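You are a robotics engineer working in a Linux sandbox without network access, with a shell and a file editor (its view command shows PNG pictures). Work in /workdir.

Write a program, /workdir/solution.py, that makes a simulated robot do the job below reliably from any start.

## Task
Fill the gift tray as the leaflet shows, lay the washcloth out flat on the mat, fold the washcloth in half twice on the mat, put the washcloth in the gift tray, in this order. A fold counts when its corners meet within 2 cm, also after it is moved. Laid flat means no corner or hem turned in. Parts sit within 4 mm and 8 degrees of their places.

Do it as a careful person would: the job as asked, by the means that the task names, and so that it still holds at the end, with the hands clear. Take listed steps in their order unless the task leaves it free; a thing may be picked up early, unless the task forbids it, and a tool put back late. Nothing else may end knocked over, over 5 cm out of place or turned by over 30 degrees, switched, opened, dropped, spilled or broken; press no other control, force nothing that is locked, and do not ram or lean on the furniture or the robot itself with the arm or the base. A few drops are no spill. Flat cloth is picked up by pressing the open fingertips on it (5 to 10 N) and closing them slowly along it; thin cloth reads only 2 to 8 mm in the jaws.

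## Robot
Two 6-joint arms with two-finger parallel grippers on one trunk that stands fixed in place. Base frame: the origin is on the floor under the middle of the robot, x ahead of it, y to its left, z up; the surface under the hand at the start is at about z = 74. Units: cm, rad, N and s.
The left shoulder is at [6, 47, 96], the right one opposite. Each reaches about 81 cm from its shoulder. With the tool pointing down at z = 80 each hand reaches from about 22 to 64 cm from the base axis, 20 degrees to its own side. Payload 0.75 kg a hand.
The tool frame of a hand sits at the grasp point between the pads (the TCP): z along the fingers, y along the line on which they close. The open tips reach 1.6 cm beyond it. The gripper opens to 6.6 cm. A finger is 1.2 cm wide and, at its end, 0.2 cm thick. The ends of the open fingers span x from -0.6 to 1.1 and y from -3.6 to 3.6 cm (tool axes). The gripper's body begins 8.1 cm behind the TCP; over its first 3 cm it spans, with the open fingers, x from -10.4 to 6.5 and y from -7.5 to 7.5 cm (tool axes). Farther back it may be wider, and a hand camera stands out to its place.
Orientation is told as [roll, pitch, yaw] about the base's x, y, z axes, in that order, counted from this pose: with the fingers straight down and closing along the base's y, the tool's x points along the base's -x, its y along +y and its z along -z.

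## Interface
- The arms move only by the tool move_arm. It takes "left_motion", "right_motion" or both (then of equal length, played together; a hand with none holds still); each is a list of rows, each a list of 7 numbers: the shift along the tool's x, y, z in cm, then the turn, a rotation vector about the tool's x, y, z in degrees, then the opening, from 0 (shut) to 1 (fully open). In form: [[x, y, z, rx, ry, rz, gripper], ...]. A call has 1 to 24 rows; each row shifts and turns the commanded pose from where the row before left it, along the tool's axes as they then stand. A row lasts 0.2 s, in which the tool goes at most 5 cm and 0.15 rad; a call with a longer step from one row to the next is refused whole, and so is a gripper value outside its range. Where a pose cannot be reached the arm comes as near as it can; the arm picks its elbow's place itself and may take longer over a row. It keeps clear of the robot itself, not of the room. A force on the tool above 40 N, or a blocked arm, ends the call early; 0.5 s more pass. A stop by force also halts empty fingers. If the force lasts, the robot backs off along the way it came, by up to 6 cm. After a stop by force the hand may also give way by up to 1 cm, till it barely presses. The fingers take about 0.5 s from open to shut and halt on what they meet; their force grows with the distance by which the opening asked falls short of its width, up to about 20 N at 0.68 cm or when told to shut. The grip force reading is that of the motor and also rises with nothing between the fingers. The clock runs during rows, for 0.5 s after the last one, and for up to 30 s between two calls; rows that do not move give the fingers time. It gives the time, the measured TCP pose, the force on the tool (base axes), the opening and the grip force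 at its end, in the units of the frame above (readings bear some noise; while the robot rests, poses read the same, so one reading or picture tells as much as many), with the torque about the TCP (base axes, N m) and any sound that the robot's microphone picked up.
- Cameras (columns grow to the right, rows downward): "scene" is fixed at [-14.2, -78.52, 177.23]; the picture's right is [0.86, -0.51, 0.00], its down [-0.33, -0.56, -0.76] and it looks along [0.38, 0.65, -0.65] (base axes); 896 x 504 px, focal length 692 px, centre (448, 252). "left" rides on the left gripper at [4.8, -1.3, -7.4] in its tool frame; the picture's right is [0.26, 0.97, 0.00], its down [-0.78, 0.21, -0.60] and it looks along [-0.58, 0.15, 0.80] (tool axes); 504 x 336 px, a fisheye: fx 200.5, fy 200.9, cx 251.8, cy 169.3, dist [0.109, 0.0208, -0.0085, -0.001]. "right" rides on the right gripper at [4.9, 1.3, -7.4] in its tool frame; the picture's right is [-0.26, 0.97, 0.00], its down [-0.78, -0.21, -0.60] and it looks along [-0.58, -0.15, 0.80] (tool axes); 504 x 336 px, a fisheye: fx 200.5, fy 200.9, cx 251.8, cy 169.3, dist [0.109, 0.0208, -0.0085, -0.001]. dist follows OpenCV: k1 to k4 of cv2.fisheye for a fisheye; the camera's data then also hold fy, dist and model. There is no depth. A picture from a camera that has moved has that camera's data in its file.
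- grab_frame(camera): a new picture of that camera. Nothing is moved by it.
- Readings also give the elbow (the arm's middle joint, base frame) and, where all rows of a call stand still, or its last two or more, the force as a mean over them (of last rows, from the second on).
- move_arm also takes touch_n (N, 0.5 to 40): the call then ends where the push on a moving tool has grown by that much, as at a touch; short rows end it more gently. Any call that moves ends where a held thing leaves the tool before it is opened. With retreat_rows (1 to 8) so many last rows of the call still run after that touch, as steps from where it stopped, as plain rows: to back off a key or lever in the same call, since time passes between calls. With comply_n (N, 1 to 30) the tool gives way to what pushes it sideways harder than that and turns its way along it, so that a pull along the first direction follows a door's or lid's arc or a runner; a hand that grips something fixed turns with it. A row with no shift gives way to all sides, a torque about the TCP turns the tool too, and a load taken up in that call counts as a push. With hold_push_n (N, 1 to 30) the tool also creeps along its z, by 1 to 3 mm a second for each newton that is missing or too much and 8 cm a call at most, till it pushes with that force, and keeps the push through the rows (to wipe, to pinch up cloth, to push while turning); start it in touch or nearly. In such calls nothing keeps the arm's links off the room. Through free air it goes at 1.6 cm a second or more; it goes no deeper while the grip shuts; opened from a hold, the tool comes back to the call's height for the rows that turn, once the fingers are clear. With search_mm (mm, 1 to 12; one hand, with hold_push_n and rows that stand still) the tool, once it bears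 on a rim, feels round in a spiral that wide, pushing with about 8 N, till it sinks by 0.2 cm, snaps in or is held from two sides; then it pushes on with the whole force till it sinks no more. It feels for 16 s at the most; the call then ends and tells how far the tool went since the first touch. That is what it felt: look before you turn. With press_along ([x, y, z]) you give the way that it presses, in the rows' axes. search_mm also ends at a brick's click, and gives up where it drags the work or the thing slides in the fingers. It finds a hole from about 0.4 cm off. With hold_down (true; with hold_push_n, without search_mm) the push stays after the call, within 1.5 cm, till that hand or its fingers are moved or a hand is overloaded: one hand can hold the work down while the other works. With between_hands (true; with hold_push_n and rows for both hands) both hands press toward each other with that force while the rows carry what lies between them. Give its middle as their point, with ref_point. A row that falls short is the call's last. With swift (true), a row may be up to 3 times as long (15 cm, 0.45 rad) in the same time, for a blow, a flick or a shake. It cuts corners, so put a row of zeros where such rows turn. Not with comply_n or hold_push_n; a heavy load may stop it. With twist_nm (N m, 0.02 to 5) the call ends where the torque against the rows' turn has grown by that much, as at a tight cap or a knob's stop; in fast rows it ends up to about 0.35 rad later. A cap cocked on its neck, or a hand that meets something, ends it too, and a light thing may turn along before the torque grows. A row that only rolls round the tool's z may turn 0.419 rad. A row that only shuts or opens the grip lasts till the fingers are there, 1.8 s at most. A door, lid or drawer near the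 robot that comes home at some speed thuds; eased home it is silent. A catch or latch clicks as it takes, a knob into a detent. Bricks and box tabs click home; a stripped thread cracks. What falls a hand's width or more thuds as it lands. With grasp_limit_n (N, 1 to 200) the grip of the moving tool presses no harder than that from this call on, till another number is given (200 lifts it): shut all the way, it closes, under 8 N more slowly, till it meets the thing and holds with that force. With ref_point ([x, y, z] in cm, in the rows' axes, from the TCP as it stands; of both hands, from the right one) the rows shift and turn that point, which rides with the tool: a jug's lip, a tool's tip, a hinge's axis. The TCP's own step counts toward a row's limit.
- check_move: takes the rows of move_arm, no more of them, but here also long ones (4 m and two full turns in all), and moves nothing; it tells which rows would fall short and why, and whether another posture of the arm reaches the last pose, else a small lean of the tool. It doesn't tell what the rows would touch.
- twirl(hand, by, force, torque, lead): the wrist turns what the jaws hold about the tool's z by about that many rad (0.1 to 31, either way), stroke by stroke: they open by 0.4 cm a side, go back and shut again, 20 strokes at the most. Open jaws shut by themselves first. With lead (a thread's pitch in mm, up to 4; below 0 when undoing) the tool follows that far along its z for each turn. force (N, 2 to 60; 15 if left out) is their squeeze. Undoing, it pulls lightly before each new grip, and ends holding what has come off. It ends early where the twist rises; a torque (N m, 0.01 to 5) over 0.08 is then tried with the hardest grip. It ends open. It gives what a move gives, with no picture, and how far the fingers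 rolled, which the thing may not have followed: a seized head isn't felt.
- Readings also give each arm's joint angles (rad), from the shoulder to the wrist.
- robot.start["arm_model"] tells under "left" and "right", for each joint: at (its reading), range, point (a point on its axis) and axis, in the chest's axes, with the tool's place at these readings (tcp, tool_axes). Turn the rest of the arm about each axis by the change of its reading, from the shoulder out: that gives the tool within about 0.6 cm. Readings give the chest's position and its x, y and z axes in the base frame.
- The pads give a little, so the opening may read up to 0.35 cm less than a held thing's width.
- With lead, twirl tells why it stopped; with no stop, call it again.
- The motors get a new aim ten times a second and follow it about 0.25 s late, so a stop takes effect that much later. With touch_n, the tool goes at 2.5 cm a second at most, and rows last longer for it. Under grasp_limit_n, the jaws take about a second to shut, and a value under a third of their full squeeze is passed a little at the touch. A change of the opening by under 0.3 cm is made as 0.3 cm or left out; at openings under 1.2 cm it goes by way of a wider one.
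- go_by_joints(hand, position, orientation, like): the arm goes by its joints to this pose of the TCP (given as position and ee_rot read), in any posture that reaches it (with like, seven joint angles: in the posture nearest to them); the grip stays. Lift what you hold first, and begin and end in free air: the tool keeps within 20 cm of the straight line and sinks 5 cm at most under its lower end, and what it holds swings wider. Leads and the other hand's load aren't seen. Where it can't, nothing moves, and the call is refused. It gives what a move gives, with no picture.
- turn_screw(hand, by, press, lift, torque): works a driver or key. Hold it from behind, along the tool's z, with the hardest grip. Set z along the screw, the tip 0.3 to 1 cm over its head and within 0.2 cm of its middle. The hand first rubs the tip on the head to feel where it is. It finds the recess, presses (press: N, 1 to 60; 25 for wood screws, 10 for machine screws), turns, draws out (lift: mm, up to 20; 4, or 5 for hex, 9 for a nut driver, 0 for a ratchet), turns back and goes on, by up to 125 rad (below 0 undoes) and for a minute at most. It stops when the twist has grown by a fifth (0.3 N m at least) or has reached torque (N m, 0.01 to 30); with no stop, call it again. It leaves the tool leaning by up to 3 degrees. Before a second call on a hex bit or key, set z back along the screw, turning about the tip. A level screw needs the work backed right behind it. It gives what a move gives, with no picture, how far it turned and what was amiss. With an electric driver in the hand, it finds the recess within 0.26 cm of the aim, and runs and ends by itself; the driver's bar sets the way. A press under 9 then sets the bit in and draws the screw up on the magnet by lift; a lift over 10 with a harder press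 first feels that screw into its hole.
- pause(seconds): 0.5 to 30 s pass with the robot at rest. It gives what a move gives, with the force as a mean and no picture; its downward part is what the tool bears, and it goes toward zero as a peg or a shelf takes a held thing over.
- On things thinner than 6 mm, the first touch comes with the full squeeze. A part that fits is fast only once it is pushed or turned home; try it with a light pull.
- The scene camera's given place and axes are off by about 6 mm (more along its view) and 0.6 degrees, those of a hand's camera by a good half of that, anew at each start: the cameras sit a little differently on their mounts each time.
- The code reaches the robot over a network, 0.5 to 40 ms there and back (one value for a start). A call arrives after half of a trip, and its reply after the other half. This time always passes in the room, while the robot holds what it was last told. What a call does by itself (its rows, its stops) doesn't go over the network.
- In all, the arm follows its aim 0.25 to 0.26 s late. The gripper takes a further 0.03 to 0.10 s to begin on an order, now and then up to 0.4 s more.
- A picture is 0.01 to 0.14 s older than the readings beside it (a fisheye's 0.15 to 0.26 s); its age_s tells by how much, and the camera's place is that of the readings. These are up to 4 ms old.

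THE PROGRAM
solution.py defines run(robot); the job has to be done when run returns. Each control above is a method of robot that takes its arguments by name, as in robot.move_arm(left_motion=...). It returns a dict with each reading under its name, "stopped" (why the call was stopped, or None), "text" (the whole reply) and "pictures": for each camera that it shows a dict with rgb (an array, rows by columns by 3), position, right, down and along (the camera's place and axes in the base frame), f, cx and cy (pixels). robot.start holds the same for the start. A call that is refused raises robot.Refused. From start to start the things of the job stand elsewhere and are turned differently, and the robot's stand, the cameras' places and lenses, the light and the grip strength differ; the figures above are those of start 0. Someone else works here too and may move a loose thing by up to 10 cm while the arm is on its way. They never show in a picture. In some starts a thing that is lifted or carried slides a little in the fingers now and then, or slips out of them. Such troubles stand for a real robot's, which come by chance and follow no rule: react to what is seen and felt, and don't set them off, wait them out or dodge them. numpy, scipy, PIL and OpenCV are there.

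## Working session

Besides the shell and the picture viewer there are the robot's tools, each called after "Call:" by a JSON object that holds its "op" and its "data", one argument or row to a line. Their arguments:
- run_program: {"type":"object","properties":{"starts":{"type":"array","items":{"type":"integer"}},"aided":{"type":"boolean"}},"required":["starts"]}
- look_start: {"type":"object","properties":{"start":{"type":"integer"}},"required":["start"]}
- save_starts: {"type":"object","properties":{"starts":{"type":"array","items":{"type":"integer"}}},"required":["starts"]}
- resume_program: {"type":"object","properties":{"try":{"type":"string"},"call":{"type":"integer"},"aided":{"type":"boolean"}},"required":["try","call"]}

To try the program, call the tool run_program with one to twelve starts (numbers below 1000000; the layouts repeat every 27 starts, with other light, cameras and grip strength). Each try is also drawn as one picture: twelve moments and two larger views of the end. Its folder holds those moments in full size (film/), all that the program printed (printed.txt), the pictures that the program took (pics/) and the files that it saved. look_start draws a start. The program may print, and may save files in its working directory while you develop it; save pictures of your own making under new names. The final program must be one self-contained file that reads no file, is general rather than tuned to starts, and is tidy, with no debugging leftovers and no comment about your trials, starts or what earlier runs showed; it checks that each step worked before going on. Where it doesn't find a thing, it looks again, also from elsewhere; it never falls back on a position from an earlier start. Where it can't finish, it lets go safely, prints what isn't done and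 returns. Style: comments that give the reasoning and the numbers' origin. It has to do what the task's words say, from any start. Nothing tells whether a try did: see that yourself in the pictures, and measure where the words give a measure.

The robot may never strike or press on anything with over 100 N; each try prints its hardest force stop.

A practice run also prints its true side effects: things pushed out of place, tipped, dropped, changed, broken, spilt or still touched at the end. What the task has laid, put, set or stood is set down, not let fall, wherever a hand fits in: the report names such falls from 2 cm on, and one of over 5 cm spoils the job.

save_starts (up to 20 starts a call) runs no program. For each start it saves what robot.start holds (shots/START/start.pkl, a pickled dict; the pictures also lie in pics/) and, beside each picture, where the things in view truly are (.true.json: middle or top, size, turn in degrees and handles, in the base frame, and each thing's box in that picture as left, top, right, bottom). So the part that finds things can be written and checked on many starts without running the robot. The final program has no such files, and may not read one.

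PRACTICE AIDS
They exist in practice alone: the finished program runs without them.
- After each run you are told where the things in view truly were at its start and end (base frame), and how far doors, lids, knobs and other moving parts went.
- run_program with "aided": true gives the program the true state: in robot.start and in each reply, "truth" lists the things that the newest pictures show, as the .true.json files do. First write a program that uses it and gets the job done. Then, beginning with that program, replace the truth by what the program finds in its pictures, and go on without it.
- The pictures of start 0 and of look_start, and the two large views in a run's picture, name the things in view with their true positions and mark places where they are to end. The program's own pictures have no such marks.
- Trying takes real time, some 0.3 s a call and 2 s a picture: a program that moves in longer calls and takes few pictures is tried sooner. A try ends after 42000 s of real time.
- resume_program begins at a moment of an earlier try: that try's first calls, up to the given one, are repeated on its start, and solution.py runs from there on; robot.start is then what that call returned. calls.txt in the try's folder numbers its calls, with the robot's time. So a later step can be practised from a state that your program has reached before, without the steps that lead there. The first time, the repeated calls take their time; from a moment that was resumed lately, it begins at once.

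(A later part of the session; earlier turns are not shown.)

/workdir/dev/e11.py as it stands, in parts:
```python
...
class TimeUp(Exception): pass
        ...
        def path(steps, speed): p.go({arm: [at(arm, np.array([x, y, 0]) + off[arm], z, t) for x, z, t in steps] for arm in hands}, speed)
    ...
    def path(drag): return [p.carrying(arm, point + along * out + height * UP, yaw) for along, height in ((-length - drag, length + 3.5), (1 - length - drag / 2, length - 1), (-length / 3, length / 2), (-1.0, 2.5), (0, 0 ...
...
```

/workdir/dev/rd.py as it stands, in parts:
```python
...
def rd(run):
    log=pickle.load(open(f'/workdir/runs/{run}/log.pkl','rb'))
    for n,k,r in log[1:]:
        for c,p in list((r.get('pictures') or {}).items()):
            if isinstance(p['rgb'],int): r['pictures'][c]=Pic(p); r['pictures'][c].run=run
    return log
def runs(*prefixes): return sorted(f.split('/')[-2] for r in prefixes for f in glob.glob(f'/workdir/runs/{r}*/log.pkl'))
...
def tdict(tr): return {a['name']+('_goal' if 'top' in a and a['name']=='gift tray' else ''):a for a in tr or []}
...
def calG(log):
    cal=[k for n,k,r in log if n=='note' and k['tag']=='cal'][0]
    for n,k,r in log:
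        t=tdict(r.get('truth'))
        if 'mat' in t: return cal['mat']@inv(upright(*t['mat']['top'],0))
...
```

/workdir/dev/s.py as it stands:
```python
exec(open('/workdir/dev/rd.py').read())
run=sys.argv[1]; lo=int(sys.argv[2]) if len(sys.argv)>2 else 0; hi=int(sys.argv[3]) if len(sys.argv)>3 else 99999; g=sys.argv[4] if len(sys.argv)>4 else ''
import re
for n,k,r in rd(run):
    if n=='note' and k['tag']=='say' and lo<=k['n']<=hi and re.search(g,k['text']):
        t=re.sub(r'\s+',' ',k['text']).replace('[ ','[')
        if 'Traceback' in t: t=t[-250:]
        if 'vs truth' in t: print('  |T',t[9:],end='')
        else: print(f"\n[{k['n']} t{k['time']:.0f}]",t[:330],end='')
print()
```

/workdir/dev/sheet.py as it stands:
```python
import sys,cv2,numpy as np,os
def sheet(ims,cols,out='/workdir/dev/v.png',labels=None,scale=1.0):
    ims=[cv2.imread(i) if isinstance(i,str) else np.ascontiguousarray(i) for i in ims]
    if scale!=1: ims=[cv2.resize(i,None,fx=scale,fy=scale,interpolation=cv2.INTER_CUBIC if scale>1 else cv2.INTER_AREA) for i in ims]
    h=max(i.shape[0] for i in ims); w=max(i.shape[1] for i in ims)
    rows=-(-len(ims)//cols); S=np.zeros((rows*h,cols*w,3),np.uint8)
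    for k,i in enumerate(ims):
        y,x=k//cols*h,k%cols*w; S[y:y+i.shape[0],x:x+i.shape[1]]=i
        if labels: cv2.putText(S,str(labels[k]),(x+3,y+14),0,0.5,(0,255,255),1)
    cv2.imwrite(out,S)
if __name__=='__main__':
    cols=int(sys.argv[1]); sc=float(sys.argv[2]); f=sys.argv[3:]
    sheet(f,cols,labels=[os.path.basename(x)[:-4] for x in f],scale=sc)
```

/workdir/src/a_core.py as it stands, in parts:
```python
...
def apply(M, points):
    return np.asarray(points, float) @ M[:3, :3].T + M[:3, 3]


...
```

```bash
cd /workdir; cat dev/t_g9.py; python3 dev/t_g9.py 029 2>&1 | cut -c1-220 | head -120
```

```text
"""Fold 1: the lower hem call by call"""
import sys; sys.path.insert(0,'/workdir/dev')
from rd import *
def f(v): return '('+','.join(f'{x:4.1f}' for x in v)+')'
for run in runs(*sys.argv[1:]):
    log=rd(run); G=calG(log); on=False; tr={}
    for n,k,r in log:
        if n=='note' and k['tag']=='state':
            if k['name']=='hem': o=k['order']; line=f"{run[-3:]} t{k['time']:.0f} x0 {k['C'][o][:,0].round(0)} "; armed=True
            if k['name']=='lifted' and armed: on=True; armed=False; line+=f"w{k['ws']} "
            if k['name']=='hreleased': on=False; print(line)
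        if n=='move_arm' and on and r.get('truth'):
            w=tdict(r['truth']).get('washcloth')
            if w:
                C=apply(G,w['own_corners'])[o]; line+=f"\n    t{r['time']:.1f} {len(k['left_motion'])} hand {f(np.array(r['right_position'])[[0,2]]-(0,75.8))} low {f(C[0,[0,2]]-(0,74.2))}{f(C[1,[0,2]]-(0,74.2))} top {f(C[3,[0,2]]-(0,74.2))}{f(C[2,[0,2]]-(0,74.2))}" if len(line.split('\n'))<(5 if '-a' not in sys.argv else 99) else ''
409 t623 x0 [62. 62. 33. 33.] w[0.26, 0.22] 
    t633.4 11 hand (32.2,30.7) low (31.8, 3.1)(28.0, 2.4) top (32.6,31.5)(32.2,31.7)
    t636.8 14 hand (52.4, 9.9) low (33.5, 0.3)(32.6, 0.3) top (53.3,12.5)(52.8,10.8)
    t639.2 9 hand (41.6, 9.7) low (33.5, 0.3)(32.6, 0.3) top (40.4,10.5)(41.9,10.8)
    t642.3 6 hand (36.3, 6.1) low (33.5, 0.3)(32.6, 0.3) top (35.8, 7.1)(36.4, 7.2)
409 t967 x0 [61. 61. 32. 32.] w[0.26, 0.22] 
    t977.3 11 hand (32.6,30.8) low (31.4, 3.4)(27.8, 2.7) top (32.3,30.3)(32.6,31.0)
    t980.7 14 hand (52.6,10.0) low (34.5, 0.3)(33.0, 0.3) top (53.1,11.0)(53.2,10.3)
    t983.1 9 hand (41.4, 8.5) low (34.5, 0.3)(33.0, 0.3) top (39.7, 9.1)(41.6, 9.0)
    t985.9 5 hand (36.3, 5.2) low (34.5, 0.3)(33.0, 0.3) top (36.7, 5.5)(36.5, 5.7)
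412 t938 x0 [57. 58. 28. 28.] w[0.25, 0.25] 
    t948.8 11 hand (27.1,30.4) low (28.1, 2.4)(25.7, 1.5) top (26.9,31.6)(26.8,30.9)
    t952.2 14 hand (47.8,10.6) low (27.4, 0.3)(28.4, 0.7) top (47.7,11.9)(47.1,11.3)
    t954.6 9 hand (34.9, 9.1) low (27.4, 0.3)(28.4, 0.7) top (34.7,10.3)(36.1,10.3)
    t957.7 6 hand (30.0, 5.7) low (27.4, 0.3)(28.4, 0.7) top (29.6, 6.9)(31.9, 6.7)
414 t452 x0 [57. 56. 27. 28.] w[0.27, 0.27] 
    t462.2 11 hand (27.5,30.1) low (27.3, 3.7)(23.4, 4.7) top (26.8,31.3)(26.3,31.2)
    t465.6 14 hand (48.5,10.8) low (32.8, 0.6)(30.7, 0.3) top (47.7,12.1)(47.6,10.7)
    t467.9 9 hand (35.7, 9.2) low (32.8, 0.6)(30.8, 0.3) top (34.8,10.4)(36.0, 8.5)
    t470.8 5 hand (35.2, 5.6) low (32.8, 0.6)(30.8, 0.3) top (34.3, 6.8)(34.4, 5.5)
414 t1012 x0 [56. 58. 28. 27.] 
    t1014.4 5 hand (28.0, 3.2) low (56.4, 1.5)(58.1, 0.6) top (27.2, 0.4)(28.5, 0.5)
    t1015.4 2 hand (28.0, 2.2) low (56.4, 1.5)(58.1, 0.6) top (27.2, 0.4)(28.5, 0.5)
    t1016.9 5 hand (27.9, 0.3) low (56.4, 1.5)(58.1, 0.6) top (27.2, 0.3)(28.6, 0.6)
    t1018.1 2 hand (28.0, 0.3) low (53.4, 1.5)(56.8, 0.7) top (27.2, 0.3)(28.0, 1.5)w[0.27, 0.27] 
414 t1225 x0 [57. 57. 28. 27.] w[0.27, 0.27] 
    t1234.8 11 hand (27.5,30.2) low (23.8, 1.8)(24.5, 4.3) top (26.5,31.0)(26.6,32.5)
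    t1238.2 14 hand (48.3,10.6) low (26.8, 0.5)(28.4, 0.3) top (47.1,11.5)(47.6,12.0)
    t1240.6 9 hand (35.5, 9.4) low (26.8, 0.5)(28.4, 0.3) top (34.3,10.2)(36.4,10.0)
    t1243.6 6 hand (29.8, 5.8) low (26.8, 0.5)(28.4, 0.3) top (28.3, 6.5)(32.1, 6.6)
417 t584 x0 [64. 63. 33. 35.] w[0.24, 0.24] 
    t594.2 11 hand (31.1,29.9) low (30.4, 1.4)(31.3, 1.7) top (31.8,30.6)(31.8,31.1)
    t597.6 14 hand (52.8,10.8) low (31.6, 0.3)(33.0, 0.3) top (52.9,11.7)(52.6,11.9)
    t600.0 9 hand (39.9, 9.2) low (31.6, 0.3)(33.0, 0.3) top (40.0,10.1)(41.3,10.1)
    t603.0 6 hand (33.9, 5.6) low (31.6, 0.3)(33.0, 0.3) top (33.9, 6.6)(36.8, 6.8)
420 t488 x0 [59. 57. 28. 29.] w[0.26, 0.26] 
    t497.8 11 hand (26.4,30.2) low (22.8, 1.6)(27.0, 2.9) top (26.9,30.9)(27.1,31.6)
    t501.1 14 hand (47.7,11.0) low (26.9, 0.5)(28.1, 0.3) top (47.9,11.8)(48.1,11.7)
    t503.5 9 hand (34.8, 9.1) low (26.9, 0.5)(28.1, 0.3) top (34.9, 9.9)(36.6, 9.8)
    t506.4 6 hand (29.2, 5.7) low (26.9, 0.5)(28.1, 0.3) top (29.2, 6.6)(31.9, 6.5)
420 t978 x0 [58. 58. 29. 29.] w[0.26, 0.26] 
    t987.9 11 hand (26.4,30.2) low (23.8, 1.7)(26.9, 3.0) top (27.0,31.1)(26.9,31.9)
    t991.2 14 hand (47.7,11.1) low (28.4, 0.3)(28.2, 0.3) top (47.9,12.2)(47.9,11.9)
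    t993.8 10 hand (34.7, 9.2) low (28.4, 0.3)(28.2, 0.3) top (34.9,10.4)(36.4,10.1)
    t996.5 5 hand (30.7, 5.9) low (28.4, 0.3)(28.2, 0.3) top (30.8, 7.1)(31.9, 6.6)
422 t574 x0 [58. 58. 29. 28.] w[0.23, 0.27] 
    t583.8 11 hand (27.0,30.2) low (26.3, 1.7)(23.9, 4.3) top (27.0,31.0)(26.7,30.8)
    t587.2 14 hand (48.1,10.8) low (28.5, 0.6)(30.5, 0.3) top (47.9,11.6)(48.0,11.0)
    t589.6 9 hand (35.1, 9.0) low (28.5, 0.6)(30.5, 0.3) top (34.6, 9.9)(35.9, 8.6)
    t592.3 5 hand (31.2, 5.4) low (28.5, 0.6)(30.5, 0.3) top (30.5, 6.2)(33.5, 5.3)
422 t1036 x0 [56. 57. 28. 27.] w[0.23, 0.25] 
    t1045.7 11 hand (27.4,30.2) low (23.5, 1.7)(24.9, 3.0) top (27.1,31.1)(26.9,32.3)
    t1049.2 14 hand (48.0,10.4) low (27.0, 0.3)(28.0, 0.3) top (47.6,11.5)(48.0,12.2)
    t1051.6 9 hand (35.0, 9.1) low (27.0, 0.3)(28.0, 0.3) top (34.3,10.1)(36.8,10.0)
    t1054.3 5 hand (29.6, 5.7) low (27.0, 0.3)(28.0, 0.3) top (28.7, 6.7)(31.9, 6.6)
423 t1056 x0 [58. 57. 28. 29.] w[0.27, 0.27] 
    t1066.2 11 hand (27.2,29.9) low (29.0, 1.9)(24.9, 4.3) top (26.9,31.4)(26.5,31.5)
    t1069.5 14 hand (48.0,10.7) low (31.3, 0.3)(31.0, 0.5) top (47.8,12.1)(48.0,11.9)
    t1071.9 9 hand (35.2, 8.9) low (31.3, 0.3)(31.0, 0.5) top (34.8,10.3)(36.4, 9.7)
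    t1074.6 5 hand (30.9, 5.3) low (31.3, 0.4)(31.0, 0.5) top (30.5, 6.8)(33.1, 6.2)
425 t976 x0 [57. 58. 29. 28.] w[0.28, 0.71] 
    t985.5 11 hand (27.0,30.1) low (23.2, 2.9)(30.2, 2.3) top (27.1,30.9)(25.9,30.4)
    t988.8 14 hand (47.6,10.5) low (30.5, 0.3)(29.8, 0.3) top (47.8,11.4)(47.0,10.5)
    t991.1 9 hand (35.0, 9.0) low (30.5, 0.3)(29.8, 0.3) top (35.0, 9.9)(35.4, 8.5)
    t993.8 5 hand (30.6, 5.7) low (30.5, 0.3)(29.8, 0.3) top (30.6, 6.6)(30.2, 5.0)
431 t483 x0 [57. 59. 30. 28.] w[0.26, 0.26] 
    t492.4 11 hand (26.4,30.2) low (27.1, 3.6)(25.6, 2.9) top (26.6,30.0)(27.1,32.6)
    t495.8 14 hand (47.6,11.2) low (31.5, 0.3)(28.7, 0.3) top (47.5,11.0)(47.8,12.3)
    t498.4 10 hand (34.6, 9.0) low (31.5, 0.3)(28.7, 0.3) top (34.1, 8.8)(36.7,10.3)
    t501.3 5 hand (33.2, 5.5) low (31.5, 0.3)(28.7, 0.3) top (32.9, 5.4)(32.7, 7.3)
431 t862 x0 [58. 59. 30. 28.] w[0.24, 0.24] 
    t871.7 11 hand (26.4,30.1) low (25.7, 1.2)(26.6, 2.8) top (27.2,31.0)(27.0,31.6)
    t875.0 14 hand (47.7,11.0) low (28.5, 0.7)(28.7, 0.3) top (48.2,12.0)(48.0,11.5)
    t877.4 9 hand (34.7, 9.1) low (28.5, 0.7)(28.7, 0.3) top (35.0,10.1)(36.5, 9.1)
    t880.1 5 hand (30.6, 5.7) low (28.5, 0.7)(28.7, 0.3) top (30.8, 6.7)(32.4, 5.7)
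431 t1127 x0 [59. 58. 29. 30.] w[0.24, 0.26] 
    t1136.6 11 hand (26.6,30.0) low (26.1, 1.2)(25.0, 4.6) top (27.3,30.6)(26.5,30.7)
    t1140.0 14 hand (47.6,11.1) low (29.0, 0.5)(30.7, 0.3) top (48.0,11.9)(48.0,10.9)
    t1142.3 9 hand (34.7, 9.2) low (28.9, 0.5)(30.7, 0.3) top (35.0,10.0)(35.9, 8.5)
    t1145.1 5 hand (31.2, 5.7) low (28.9, 0.5)(30.7, 0.3) top (31.3, 6.5)(33.6, 5.0)
```

```bash
cd /workdir; cat dev/t_g6.py; python3 dev/t_g6.py 029 2>&1 | cut -c1-260 | head -60
```

```text
"""Fold errors with vision: what was seen against the truth."""
import sys; sys.path.insert(0,'/workdir/dev')
from rd import *
def f(v): return '('+','.join(f'{x:5.2f}' for x in v)+')'
def gap(C): return cdist(C[:,:2],C[:,:2]).max()
for run in runs(*[a for a in sys.argv[1:] if a[0]!='-']):
    log=rd(run); S={}
    for n,k,r in log:
        if n!='note' or k['tag']!='state': continue
        nm=k['name']; S[nm]=k
        if nm=='lifted' and 'hem' in S and 'hl' not in S: S['hl']=k
        if nm=='hem': S.pop('hl',None)
        if nm=='hreleased':
            o=k['order']; C=k['C'][o]; way=unit(level(C[1]-C[0])); out=np.cross(way,UP); out*=-np.sign(out[0]); A=np.c_[way,out,UP]
            h=S['hlook']; e=[(h['seen'][i]-h['C'][o][i])@A for i in(0,1)]; h0=S['hem']; e0=[(h0['seen'][i]-h0['C'][o][j])@A for i,j in((0,3),(1,2))]
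            print(run[-3:],f"t{k['time']:.0f} F1 hem err",f(e0[0][:2]),f(e0[1][:2]),'w',S['hl']['ws'],'look err',f(e[0][:2]),f(e[1][:2]),'x',C[:2,0].round(1),'a',f(((C[3]-C[0])@A)[:2]),'b',f(((C[2]-C[1])@A)[:2]),'h',f(C[:,2]-74.2))
        if nm=='released':
            b=S['before']; o=b['order']; way,out=b['d'],-b['h']; A=np.c_[way,out,UP]; C=b['C'][o]; a=(C[3]-C[0])@A; bb=(C[2]-C[1])@A
            es=(b['start']-(C[0]+C[3])/2)@A; g=S['goal']; eg=(g['goal']-g['C'][o][1:3].mean(0))@A
            C=k['C'][o]; P=(C-np.r_[(C[1,:2]+C[2,:2])/2,74.2])@A; lower=P[2]-P[1]; upper=P[3]-P[0]; mid=(P[3]+P[0])/2
            mv=(C[1:3].mean(0)-g['C'][o][1:3].mean(0))@A; tp=((C[0]+C[3])/2-S['down']['tip'])@A; pr=(S['pressed']['tip']-(b['C'][o][0]+b['C'][o][3])/2)@A
            print('       F2 start err',f(es[:2]),'goal err',f(eg[:2]),'pinch',f(pr[:2]),f"w{S['lifted']['w']:.2f} l{S['down']['lean']}",'far moved',f(mv[:2]),'top-tip',f(tp[:2]),'mid',f(mid[:2]),'up',f(upper[:2]),f'{gap(C):.2f}')
409 t648 F1 hem err (-0.07, 0.18) ( 0.03, 0.28) w [0.26, 0.22] look err (-0.01, 0.18) ( 0.21, 0.22) x [33.6 32.6] a ( 0.84, 1.27) b ( 0.51, 0.18) h ( 0.30, 0.30, 0.90, 1.60)
       F2 start err ( 0.13, 0.13) goal err ( 0.10,-0.03) pinch ( 1.09,-7.05) w0.52 l6 far moved (-0.00, 0.10) top-tip ( 1.56, 7.68) mid (-2.05, 0.39) up ( 1.20, 1.00) 2.91
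409 t991 F1 hem err (-0.05, 0.16) ( 0.08, 0.26) w [0.26, 0.22] look err ( 0.10, 0.23) ( 0.28, 0.28) x [34.5 33.1] a ( 1.63, 0.62) b ( 0.39,-0.22) h ( 0.30, 0.30, 1.10, 2.50)
       F2 start err (-0.48,-0.21) goal err ( 0.14,-0.29) pinch ( 0.71,-7.52) w0.55 l5 far moved (-0.05, 0.00) top-tip ( 2.14, 7.54) mid (-1.19, 0.24) up ( 0.64, 1.28) 1.73
412 t963 F1 hem err (-0.11, 0.17) (-0.02, 0.06) w [0.25, 0.25] look err (-0.23, 0.19) (-0.00, 0.29) x [27.4 28.4] a ( 0.67, 0.92) b ( 0.72,-0.58) h ( 0.30, 0.70, 0.70, 1.20)
       F2 start err ( 0.12,-0.05) goal err ( 0.10,-0.09) pinch ( 0.91,-7.94) w0.90 l1 far moved ( 0.00, 0.00) top-tip ( 2.74, 7.87) mid (-0.84, 0.65) up ( 0.65, 0.84) 1.62
414 t476 F1 hem err (-0.04, 0.17) ( 0.07, 0.17) w [0.27, 0.27] look err (-0.03, 0.43) ( 0.29, 0.02) x [32.8 30.8] a ( 1.42, 3.52) b ( 0.09, 1.40) h ( 0.30, 0.30, 1.20, 1.10)
       F2 start err ( 0.48, 1.17) goal err (-0.05, 0.52) pinch ( 1.64,-6.15) w0.68 l0 far moved ( 0.15,-0.10) top-tip ( 4.03, 6.02) mid ( 0.18,-0.75) up ( 1.28, 3.67) 3.89
414 t1037 F1 hem err (-0.16, 0.21) ( 0.20,-0.01) w [0.27, 0.27] look err (-0.03, 0.43) ( 0.29, 0.06) x [30.6 28.4] a ( 1.22, 1.72) b ( 0.46,-0.53) h ( 0.30, 0.30, 1.20, 1.20)
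       F2 start err ( 0.17, 0.37) goal err ( 0.03,-0.24) pinch ( 1.26,-6.90) w0.80 l0 far moved ( 0.05, 0.05) top-tip ( 3.54, 6.89) mid ( 0.04,-0.65) up ( 1.03, 1.48) 1.80
414 t1249 F1 hem err (-0.08, 0.21) ( 0.07, 0.19) w [0.27, 0.27] look err (-0.39, 0.18) ( 0.41, 0.40) x [26.8 28.4] a ( 1.03, 1.26) b ( 0.71,-0.16) h ( 0.30, 0.30, 1.50, 0.90)
       F2 start err ( 0.03, 0.09) goal err ( 0.08,-0.45) pinch ( 1.25,-6.94) w0.65 l0 far moved (-0.00, 0.05) top-tip ( 4.00, 6.33) mid ( 0.41,-1.37) up ( 1.15, 0.69) 1.80
417 t608 F1 hem err ( 0.03, 0.08) ( 0.16, 0.14) w [0.24, 0.24] look err (-0.20, 0.18) (-0.22, 0.22) x [31.6 33. ] a ( 0.49, 0.51) b ( 0.21,-0.49) h ( 0.30, 0.30, 1.20, 1.60)
       F2 start err ( 0.17,-0.20) goal err (-0.31,-0.08) pinch ( 1.28,-7.51) w0.66 l1 far moved ( 0.00, 0.00) top-tip ( 3.12, 7.57) mid (-0.76, 0.33) up ( 0.99, 0.43) 1.46
420 t512 F1 hem err (-0.15, 0.20) ( 0.02, 0.13) w [0.26, 0.26] look err (-0.45, 0.08) (-0.04, 0.16) x [26.9 28.1] a ( 0.38, 0.51) b ( 0.52,-0.68) h ( 0.50, 0.30, 1.20, 1.50)
       F2 start err ( 0.01,-0.38) goal err (-0.04,-0.03) pinch ( 1.24,-7.70) w0.59 l10 far moved ( 0.50,-0.02) top-tip ( 3.35, 7.57) mid (-0.67, 0.31) up ( 1.49, 0.29) 1.71
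420 t1002 F1 hem err (-0.28, 0.21) ( 0.26, 0.17) w [0.26, 0.26] look err (-0.21, 0.12) ( 0.18, 0.26) x [28.4 28.2] a ( 0.71, 0.49) b ( 0.59,-0.61) h ( 0.30, 0.30, 0.80, 1.90)
       F2 start err ( 0.05,-0.17) goal err ( 0.16,-0.22) pinch ( 1.38,-7.29) w0.70 l10 far moved ( 0.10, 0.05) top-tip ( 3.93, 6.91) mid ( 0.65,-0.60) up ( 1.30, 0.20) 1.79
422 t598 F1 hem err (-0.12, 0.16) ( 0.31, 0.14) w [0.23, 0.27] look err (-0.37, 0.02) ( 0.11, 0.34) x [28.6 30.5] a ( 0.32, 1.13) b ( 0.10, 0.01) h ( 0.40, 0.40, 1.10, 1.30)
       F2 start err ( 0.22, 0.22) goal err (-0.08,-0.25) pinch ( 1.20,-6.77) w0.57 l16 far moved ( 0.36,-0.07) top-tip ( 4.18, 6.48) mid ( 0.30,-0.98) up ( 1.52, 0.85) 1.75
422 t1060 F1 hem err ( 0.04, 0.28) ( 0.21, 0.15) w [0.23, 0.25] look err (-0.26, 0.04) ( 0.04, 0.28) x [26.9 28.1] a ( 0.36, 0.82) b ( 0.42,-0.48) h ( 0.30, 0.30, 1.50, 1.00)
       F2 start err ( 0.28, 0.16) goal err ( 0.08,-0.07) pinch ( 1.39,-6.63) w0.57 l11 far moved (-0.00, 0.05) top-tip ( 4.66, 5.98) mid ( 1.28,-1.07) up ( 1.16, 0.58) 2.28
423 t1080 F1 hem err (-0.59,-0.10) ( 0.02, 0.24) w [0.27, 0.27] look err (-0.18, 3.00) ( 0.22, 2.14) x [32.5 31. ] a ( 0.89, 3.76) b ( 0.72, 0.46) h ( 0.30, 0.50, 2.00, 1.40)
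       F2 start err (-0.08, 1.39) goal err (-0.47, 1.35) pinch ( 1.04,-5.77) w0.61 l11 far moved ( 0.10, 0.00) top-tip (-0.88, 2.84) mid (-5.12,-2.85) up ( 7.11, 9.37) 12.11
425 t999 F1 hem err (-0.29, 0.19) ( 0.06, 0.10) w [0.28, 0.71] look err ( 0.13, 2.42) ( 0.28, 2.47) x [31.6 29.8] a ( 1.25, 3.93) b ( 0.77, 1.05) h ( 0.30, 0.30, 1.80, 2.40)
       F2 start err ( 0.07, 1.13) goal err (-0.36, 1.43) pinch ( 1.29,-6.11) w0.62 l7 far moved ( 0.80,-0.40) top-tip (-1.76, 2.15) mid (-6.94,-3.37) up ( 3.97,11.81) 13.65
431 t506 F1 hem err (-0.06, 0.25) (-0.14, 0.10) w [0.26, 0.26] look err (-0.05, 0.30) ( 0.50, 0.02) x [31.5 28.7] a ( 2.43, 2.49) b ( 0.89,-0.18) h ( 0.30, 0.30, 1.60, 0.90)
       F2 start err ( 0.16, 0.27) goal err ( 0.14,-0.24) pinch ( 1.22,-6.90) w0.65 l4 far moved ( 0.05, 0.10) top-tip ( 3.88, 6.18) mid ( 0.56,-1.17) up ( 0.17, 1.99) 2.33
431 t885 F1 hem err (-0.13, 0.26) (-0.11, 0.05) w [0.24, 0.24] look err (-0.06, 0.17) ( 0.04, 0.13) x [28.5 28.7] a ( 0.59, 0.51) b ( 0.91,-0.99) h ( 0.60, 0.30, 1.20, 1.80)
       F2 start err ( 0.14,-0.17) goal err (-0.14,-0.00) pinch ( 1.31,-7.27) w0.55 l4 far moved ( 0.15, 0.06) top-tip ( 3.69, 7.08) mid ( 0.06,-0.40) up ( 1.18, 0.44) 1.35
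431 t1150 F1 hem err (-0.03, 0.34) (-0.07, 0.07) w [0.24, 0.26] look err (-0.42,-0.02) ( 0.09, 0.45) x [29.  30.6] a ( 0.46, 0.63) b (-0.50,-0.03) h ( 0.50, 0.30, 1.90, 1.80)
       F2 start err ( 0.25,-0.05) goal err ( 0.09,-0.46) pinch ( 1.51,-7.29) w0.62 l8 far moved ( 0.20, 0.01) top-tip ( 3.80, 6.99) mid ( 0.32,-0.88) up ( 1.28, 0.30) 1.32
```

```bash
cd /workdir; cat > dev/t_g10.py <<'E'
"""Hanging cloth during the stretch: swing and its decay; where the lower hem lands"""
import sys; sys.path.insert(0,'/workdir/dev')
from rd import *
def f(v): return '('+','.join(f'{x:4.1f}' for x in v)+')'
for run in runs(*sys.argv[1:]):
    log=rd(run); G=calG(log); line=''; cnt=0
    for n,k,r in log:
        if n=='move_arm' and r.get('truth') and 'left_motion' in k and 'right_motion' in k:
            w=tdict(r['truth']).get('washcloth')
            if not w: continue
            L,R=np.array(r['left_position']),np.array(r['right_position'])
            C=apply(G,w['own_corners']); hx=(L[0]+R[0])/2
            if min(L[2],R[2])>106 and max(r['left_gripper_width'],r['right_gripper_width'])<1.5 and np.sort(C[:,2])[2]>103:
                lo=np.argsort(C[:,2])[:2]; lo=lo[np.argsort(C[lo,1])]; cnt+=1
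                line+=f" t{r['time']:.1f} {f(C[lo,0]-hx)}h{f(C[lo,2]-74.2)}"
            elif cnt:
                if cnt>1: print(run[-3:],line,'->',f(C[lo,0]),f"hand {hx:.1f}")
                line=''; cnt=0
E
python3 dev/t_g10.py 029 2>&1 | cut -c1-260 | head -40
```

```text
409  t514.8 ( 5.3,-3.8)h( 6.5, 7.6) t515.9 ( 4.5,-4.0)h( 6.4, 7.6) -> (37.4,33.5) hand 60.1
409  t551.6 (-2.7, 3.6)h( 7.4, 6.5) t552.5 (-4.6,-0.2)h( 7.6, 6.2) t553.3 (-4.7, 0.5)h( 7.0, 6.5) -> (34.0,32.7) hand 60.0
409  t599.6 ( 1.4,-3.4)h( 6.0, 6.3) t600.7 (-0.2,-3.4)h( 6.6, 6.3) t601.5 ( 1.8,-2.0)h( 6.9, 6.4) -> (32.3,32.9) hand 60.0
409  t943.9 ( 0.3,-1.6)h( 6.4, 5.9) t944.9 (-0.9,-1.9)h( 5.7, 6.1) t945.6 (-0.3,-1.2)h( 5.8, 6.3) -> (31.9,32.3) hand 59.5
412  t508.9 ( 0.2,14.8)h(10.8,21.2) t509.7 ( 0.1,14.9)h(10.4,20.5) t510.4 ( 0.7,14.5)h(10.8,20.5) t511.3 ( 2.8,14.0)h(11.6,20.4) t512.0 ( 3.0,12.9)h(12.1,19.9) t512.7 ( 2.5,12.1)h(12.3,19.7) t513.7 ( 1.8, 9.8)h(13.1,19.4) -> (36.7,62.1) hand 56.2
412  t617.2 ( 4.1,-7.3)h(28.6,12.1) t618.1 ( 3.7,-8.6)h(29.4,12.6) t618.9 ( 3.4,-9.1)h(30.3,13.5) t619.6 ( 3.1,-8.4)h(31.3,13.9) t620.6 ( 2.6,-4.6)h(32.7,13.7) -> (57.5,35.5) hand 56.1
412  t822.9 (-5.6,-1.7)h(10.9,21.6) t823.7 (-5.6,-2.1)h(11.6,22.1) t824.4 (-5.5,-2.3)h(12.5,22.9) -> (32.7,44.3) hand 55.8
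412  t921.4 (-2.0, 1.4)h( 7.1, 7.9) t922.3 (-1.3, 1.3)h( 7.3, 7.6) -> (28.3,28.4) hand 55.6
414  t428.8 (-5.8,-6.5)h( 6.0, 6.2) t429.7 (-3.7,-6.2)h( 5.7, 6.2) t430.5 (-1.5,-6.2)h( 5.6, 6.2) t431.2 (-0.8,-3.7)h( 5.9, 6.1) -> (27.7,26.8) hand 56.0
414  t796.7 (-2.4,-1.0)h( 6.5, 6.5) t797.4 (-0.6,-0.4)h( 6.7, 6.3) t798.2 (-0.4,-1.2)h( 6.6, 6.7) -> (32.7,27.1) hand 56.0
414  t850.0 (-6.0,-4.3)h( 6.0, 7.5) t850.7 (-1.7,-2.7)h( 6.1, 7.8) t851.5 ( 1.2,-1.0)h( 6.5, 7.8) -> (27.4,27.1) hand 56.0
414  t955.4 (-1.2,-2.3)h( 6.8, 7.3) t956.4 ( 0.5,-0.3)h( 6.8, 7.4) -> (27.8,30.1) hand 56.0
414  t995.9 (-3.8,-0.3)h( 6.0, 6.4) t996.9 (-0.3,-0.4)h( 6.1, 6.6) t997.6 ( 0.7,-0.5)h( 6.3, 6.4) -> (27.1,28.5) hand 56.1
414  t1168.1 (-3.5, 0.6)h( 7.3,16.4) t1168.8 (-0.9, 0.7)h( 7.4,15.5) t1169.6 (-2.0,-2.5)h( 8.3,15.5) -> (28.0,37.8) hand 56.0
414  t1202.7 (-2.7,-7.3)h( 7.0, 6.9) t1203.6 (-1.4,-3.1)h( 7.2, 6.4) t1204.3 ( 0.1,-2.9)h( 7.1, 6.5) -> (27.3,27.8) hand 56.1
417  t457.2 ( 1.1,-3.0)h(18.2,28.9) t458.1 ( 0.8,-2.9)h(18.6,29.4) -> (48.0,54.7) hand 60.0
417  t526.2 ( 7.8, 0.6)h( 6.7, 6.4) t526.9 ( 6.8,-0.1)h( 6.9, 6.3) -> (40.5,32.2) hand 60.4
417  t562.2 (-7.3,-2.8)h( 8.1, 5.6) t562.9 (-5.8,-3.1)h( 8.6, 6.1) t563.6 (-5.2,-3.5)h( 8.3, 6.6) -> (34.8,33.2) hand 60.1
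420  t430.7 (-3.7, 1.1)h(14.1,14.2) t431.4 (-0.5, 1.1)h(13.0,14.8) -> (34.5,36.9) hand 56.4
420  t465.3 ( 0.3,-3.6)h( 7.1, 6.5) t466.1 ( 0.5,-2.8)h( 6.9, 6.5) t466.9 (-0.7,-1.1)h( 7.1, 6.7) -> (28.9,28.2) hand 56.3
420  t838.4 (-10.3, 8.9)h(13.0,11.4) t839.3 ( 8.9,-8.8)h(11.9,12.9) t840.0 (-8.9, 7.7)h(13.6,12.0) t840.7 (-7.3, 5.7)h(13.8,12.2) t841.4 (-6.0, 3.3)h(13.9,12.3) -> (36.3,36.9) hand 56.8
420  t876.4 ( 0.0, 1.8)h( 4.7, 6.6) t877.1 (-0.7, 1.2)h( 5.1, 7.1) t877.8 (-0.5,-0.2)h( 5.2, 6.9) -> (30.4,28.6) hand 56.5
420  t916.5 (-3.0, 2.6)h( 7.4, 7.1) t917.2 (-1.3, 2.8)h( 7.5, 7.4) t918.0 (-1.3, 1.5)h( 7.6, 7.1) -> (28.7,31.4) hand 56.5
420  t957.0 (-3.0,-1.8)h( 5.6, 6.9) t957.7 (-1.6,-0.5)h( 6.0, 7.3) t958.4 (-2.3,-0.4)h( 6.3, 7.1) -> (28.6,29.3) hand 56.5
422  t510.3 (-4.3,-5.4)h( 6.8, 9.8) t511.0 (-2.5,-5.1)h( 6.5, 8.4) -> (28.9,31.7) hand 56.3
422  t551.6 (-1.5,-0.9)h( 6.9, 7.1) t552.4 (-1.1,-0.8)h( 6.9, 6.7) -> (28.3,28.5) hand 56.3
422  t940.0 (-0.1, 0.4)h(11.9,11.1) t940.8 (-0.3, 0.3)h(12.5,11.8) t941.5 (-0.2, 0.3)h(13.1,12.2) -> (34.9,34.2) hand 56.4
422  t974.6 (-3.0, 5.0)h(10.3, 6.2) t975.3 (-2.5, 4.7)h(10.3, 6.2) t976.0 ( 0.9, 2.9)h(10.1, 6.0) -> (33.5,28.0) hand 56.0
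422  t1014.8 (-0.3,-1.2)h( 5.9, 7.5) t1015.6 (-0.0,-0.7)h( 6.0, 7.4) -> (26.9,27.8) hand 56.2
423  t841.1 (-3.7,-4.0)h( 5.6, 7.6) t842.0 (-0.8,-1.2)h( 5.5, 7.2) t842.7 (-0.3,-0.9)h( 5.7, 7.2) -> (28.9,28.1) hand 56.2
423  t882.8 (-1.6,-0.3)h( 7.0, 6.7) t883.7 (-0.0,-0.5)h( 6.8, 6.3) t884.5 (-2.7,-0.5)h( 6.7, 6.3) -> (27.7,27.9) hand 56.3
423  t917.2 ( 2.8, 2.5)h( 8.0, 7.7) t918.0 ( 0.3, 0.2)h( 7.6, 7.3) t918.7 (-0.8,-0.5)h( 7.4, 7.2) -> (28.4,27.8) hand 56.1
423  t957.7 (-6.3,-6.3)h( 8.8, 6.6) t958.6 (-2.3,-3.9)h( 7.9, 6.3) t959.3 (-2.5,-0.5)h( 8.0, 6.2) -> (28.9,27.5) hand 56.2
423  t1001.5 ( 3.5,-0.5)h( 9.6, 6.0) t1002.2 (-0.0, 0.7)h( 9.8, 6.8) -> (31.4,29.7) hand 56.4
423  t1041.1 ( 1.2,-6.8)h( 6.7, 7.6) t1041.9 ( 1.3,-3.9)h( 6.5, 6.5) t1042.6 ( 1.8,-1.2)h( 6.4, 6.4) -> (29.3,27.9) hand 56.2
423  t1235.5 (-2.2,-1.4)h( 6.2, 5.9) t1236.2 (-3.1, 0.4)h( 6.3, 6.0) -> (27.9,27.6) hand 56.4
425  t729.4 (-1.2, 5.1)h(15.6, 9.0) t730.1 (-1.2, 4.0)h(15.3, 9.0) -> (40.9,35.4) hand 56.2
425  t765.0 (-0.9, 1.8)h( 8.1, 7.2) t765.8 (-1.4, 1.7)h( 7.9, 7.4) t766.5 (-0.2, 2.9)h( 7.9, 7.4) -> (29.2,31.0) hand 56.0
425  t856.5 ( 1.8,-7.2)h(10.6, 7.7) t857.5 ( 2.1,-5.7)h(11.3, 7.3) t858.2 ( 2.6,-4.7)h(12.2, 7.0) -> (34.0,28.8) hand 56.1
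425  t891.7 (-1.8, 0.3)h( 7.4, 6.3) t892.4 (-1.2,-1.5)h( 7.2, 6.0) t893.1 (-1.0,-0.8)h( 7.2, 6.1) -> (27.8,28.2) hand 56.0
```

```bash
cd /workdir; for s in 409 412 414 417 420 422 423 425 431; do echo == $s; python3 dev/s.py 029_start$s 0 9999 'size|odds|LOST' | cut -c1-110 | head -24; done
```

```text
== 409

[322 t449] LOST the left hand missed the cloth
[459 t650] size [29.93 15.64] 444 -90.0
[482 t689] odds 0.755
[503 t720] size [15.41 15.85] 228 -92.0
[523 t748] odds 0.03
[552 t797] size [15.7 15.15] 224 -151.0
[562 t811] odds 0.085
[684 t994] size [30.82 15.64] 449 -92.0
== 412

[88 t140] LOST the insert slipped out of the left hand
[126 t197] LOST the right hand missed the insert
[147 t225] LOST the right hand missed the insert
[393 t544] LOST the left hand missed the cloth
[462 t643] LOST the left hand missed the cloth
[493 t687] LOST a hand was stopped on its way
[625 t888] LOST the left hand cannot reach [56. -5. 77.]
[679 t966] size [30.28 15.54] 453 87.0
[697 t997] odds 0.76
[740 t1074] size [15.34 16.3 ] 222 89.0
[756 t1095] odds 0.125
[786 t1146] size [15.43 16.49] 218 -97.0
[802 t1170] odds 0.295
== 414

[351 t478] size [29.91 16.26] 459 91.0
[374 t517] odds 0.525
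[394 t546] size [15.39 16.83] 244 89.0
[414 t580] odds 0.46
[445 t633] size [15.25 16.28] 230 59.0
[461 t656] odds 0.165
[569 t817] LOST a hand was stopped on its way
[621 t888] LOST Lost('the washcloth is no longer where it was')
[730 t1039] size [30.1 15.71] 443 91.0
[785 t1142] LOST Lost('the left hand cannot reach [30. -13. 84.]')
[867 t1251] size [31.14 15.39] 441 86.0
== 417

[444 t611] size [29.93 15.44] 440 87.0
[467 t650] odds 0.8
[540 t776] size [15.12 15.28] 176 86.0
[540 t776] LOST Lost('the washcloth is not folded in half')
[553 t798] LOST Lost('a hand was stopped on its way')
== 420

[385 t514] size [31.17 15.51] 447 86.0
[407 t555] odds 0.55
[464 t652] size [15.27 15.98] 228 78.0
[484 t683] odds 0.14
[515 t733] size [15.78 16.14] 229 17.0
[531 t755] odds 0.215
[707 t1004] size [30.23 15.39] 450 90.0
== 422

[87 t130] LOST the left hand missed the insert
[101 t156] LOST the insert slipped out of the left hand
[424 t600] size [29.8 15.45] 442 85.0
[447 t640] odds 0.705
[490 t713] size [15.22 15.65] 225 86.0
[511 t748] odds 0.69
[542 t804] size [14.31 15.79] 174 -143.0
[542 t804] LOST Lost('the washcloth is not folded in half')
[728 t1062] size [31.25 15.67] 452 87.0
[751 t1102] odds 0.72
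[770 t1128] size [15.07 16.09] 225 84.0
[790 t1160] odds 0.725
[843 t1246] size [14.85 16.13] 208 -132.0
[859 t1270] odds 0.185
== 423

[151 t210] LOST the insert is not in its seat
[199 t278] LOST the insert would not go into the tray
[215 t302] LOST the insert is no longer where it was
[324 t444] LOST the candle is no longer where it was
[393 t538] LOST the lip balm is no longer where it was
[400 t545] LOST the fallen lip balm cannot be gripped
[412 t564] LOST the fallen lip balm cannot be gripped
[427 t591] LOST the lip balm is no longer where it was
[433 t598] LOST the fallen lip balm cannot be gripped
[445 t618] LOST the fallen lip balm cannot be gripped
[463 t648] LOST the fallen lip balm cannot be gripped
[478 t677] LOST the lip balm is no longer where it was
[499 t708] LOST the left hand missed the cloth
[533 t757] LOST the cloth's tip is no longer where it was
[547 t778] LOST the cloth's tip is no longer where it was
[768 t1082] size [29.4 13.91] 355 90.0
[791 t1121] odds 0.815
[811 t1148] size [14.9 13.56] 158 92.0
[811 t1148] LOST Lost('the washcloth is not folded in half')
== 425

[120 t168] LOST the insert is not in its seat
[228 t319] LOST the candle is no longer where it was
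[340 t496] LOST the right hand missed the lip balm
[355 t519] LOST the right hand missed the lip balm
[370 t542] LOST the right hand missed the lip balm
[385 t563] LOST the right hand missed the lip balm
[400 t585] LOST the right hand missed the lip balm
[415 t606] LOST the right hand missed the lip balm
[430 t628] LOST the right hand missed the lip balm
[445 t650] LOST the right hand missed the lip balm
[688 t1002] size [29.39 14.3 ] 375 90.0
[711 t1040] odds 0.44
[731 t1070] size [15.92 13.89] 189 96.0
[751 t1103] odds 0.675
[784 t1157] size [16.54 14.42] 183 49.0
[784 t1157] LOST Lost('the washcloth is not folded in half')
== 431

[386 t509] size [30.36 16.09] 447 92.0
[408 t550] odds 0.635
[478 t672] size [14.46 15.68] 211 90.0
[498 t704] odds 0.805
[529 t758] size [13.99 16.07] 187 21.0
[538 t770] odds 0.87
[619 t888] size [30.07 15.25] 443 88.0
[796 t1153] size [29.7 15.09] 434 86.0
```

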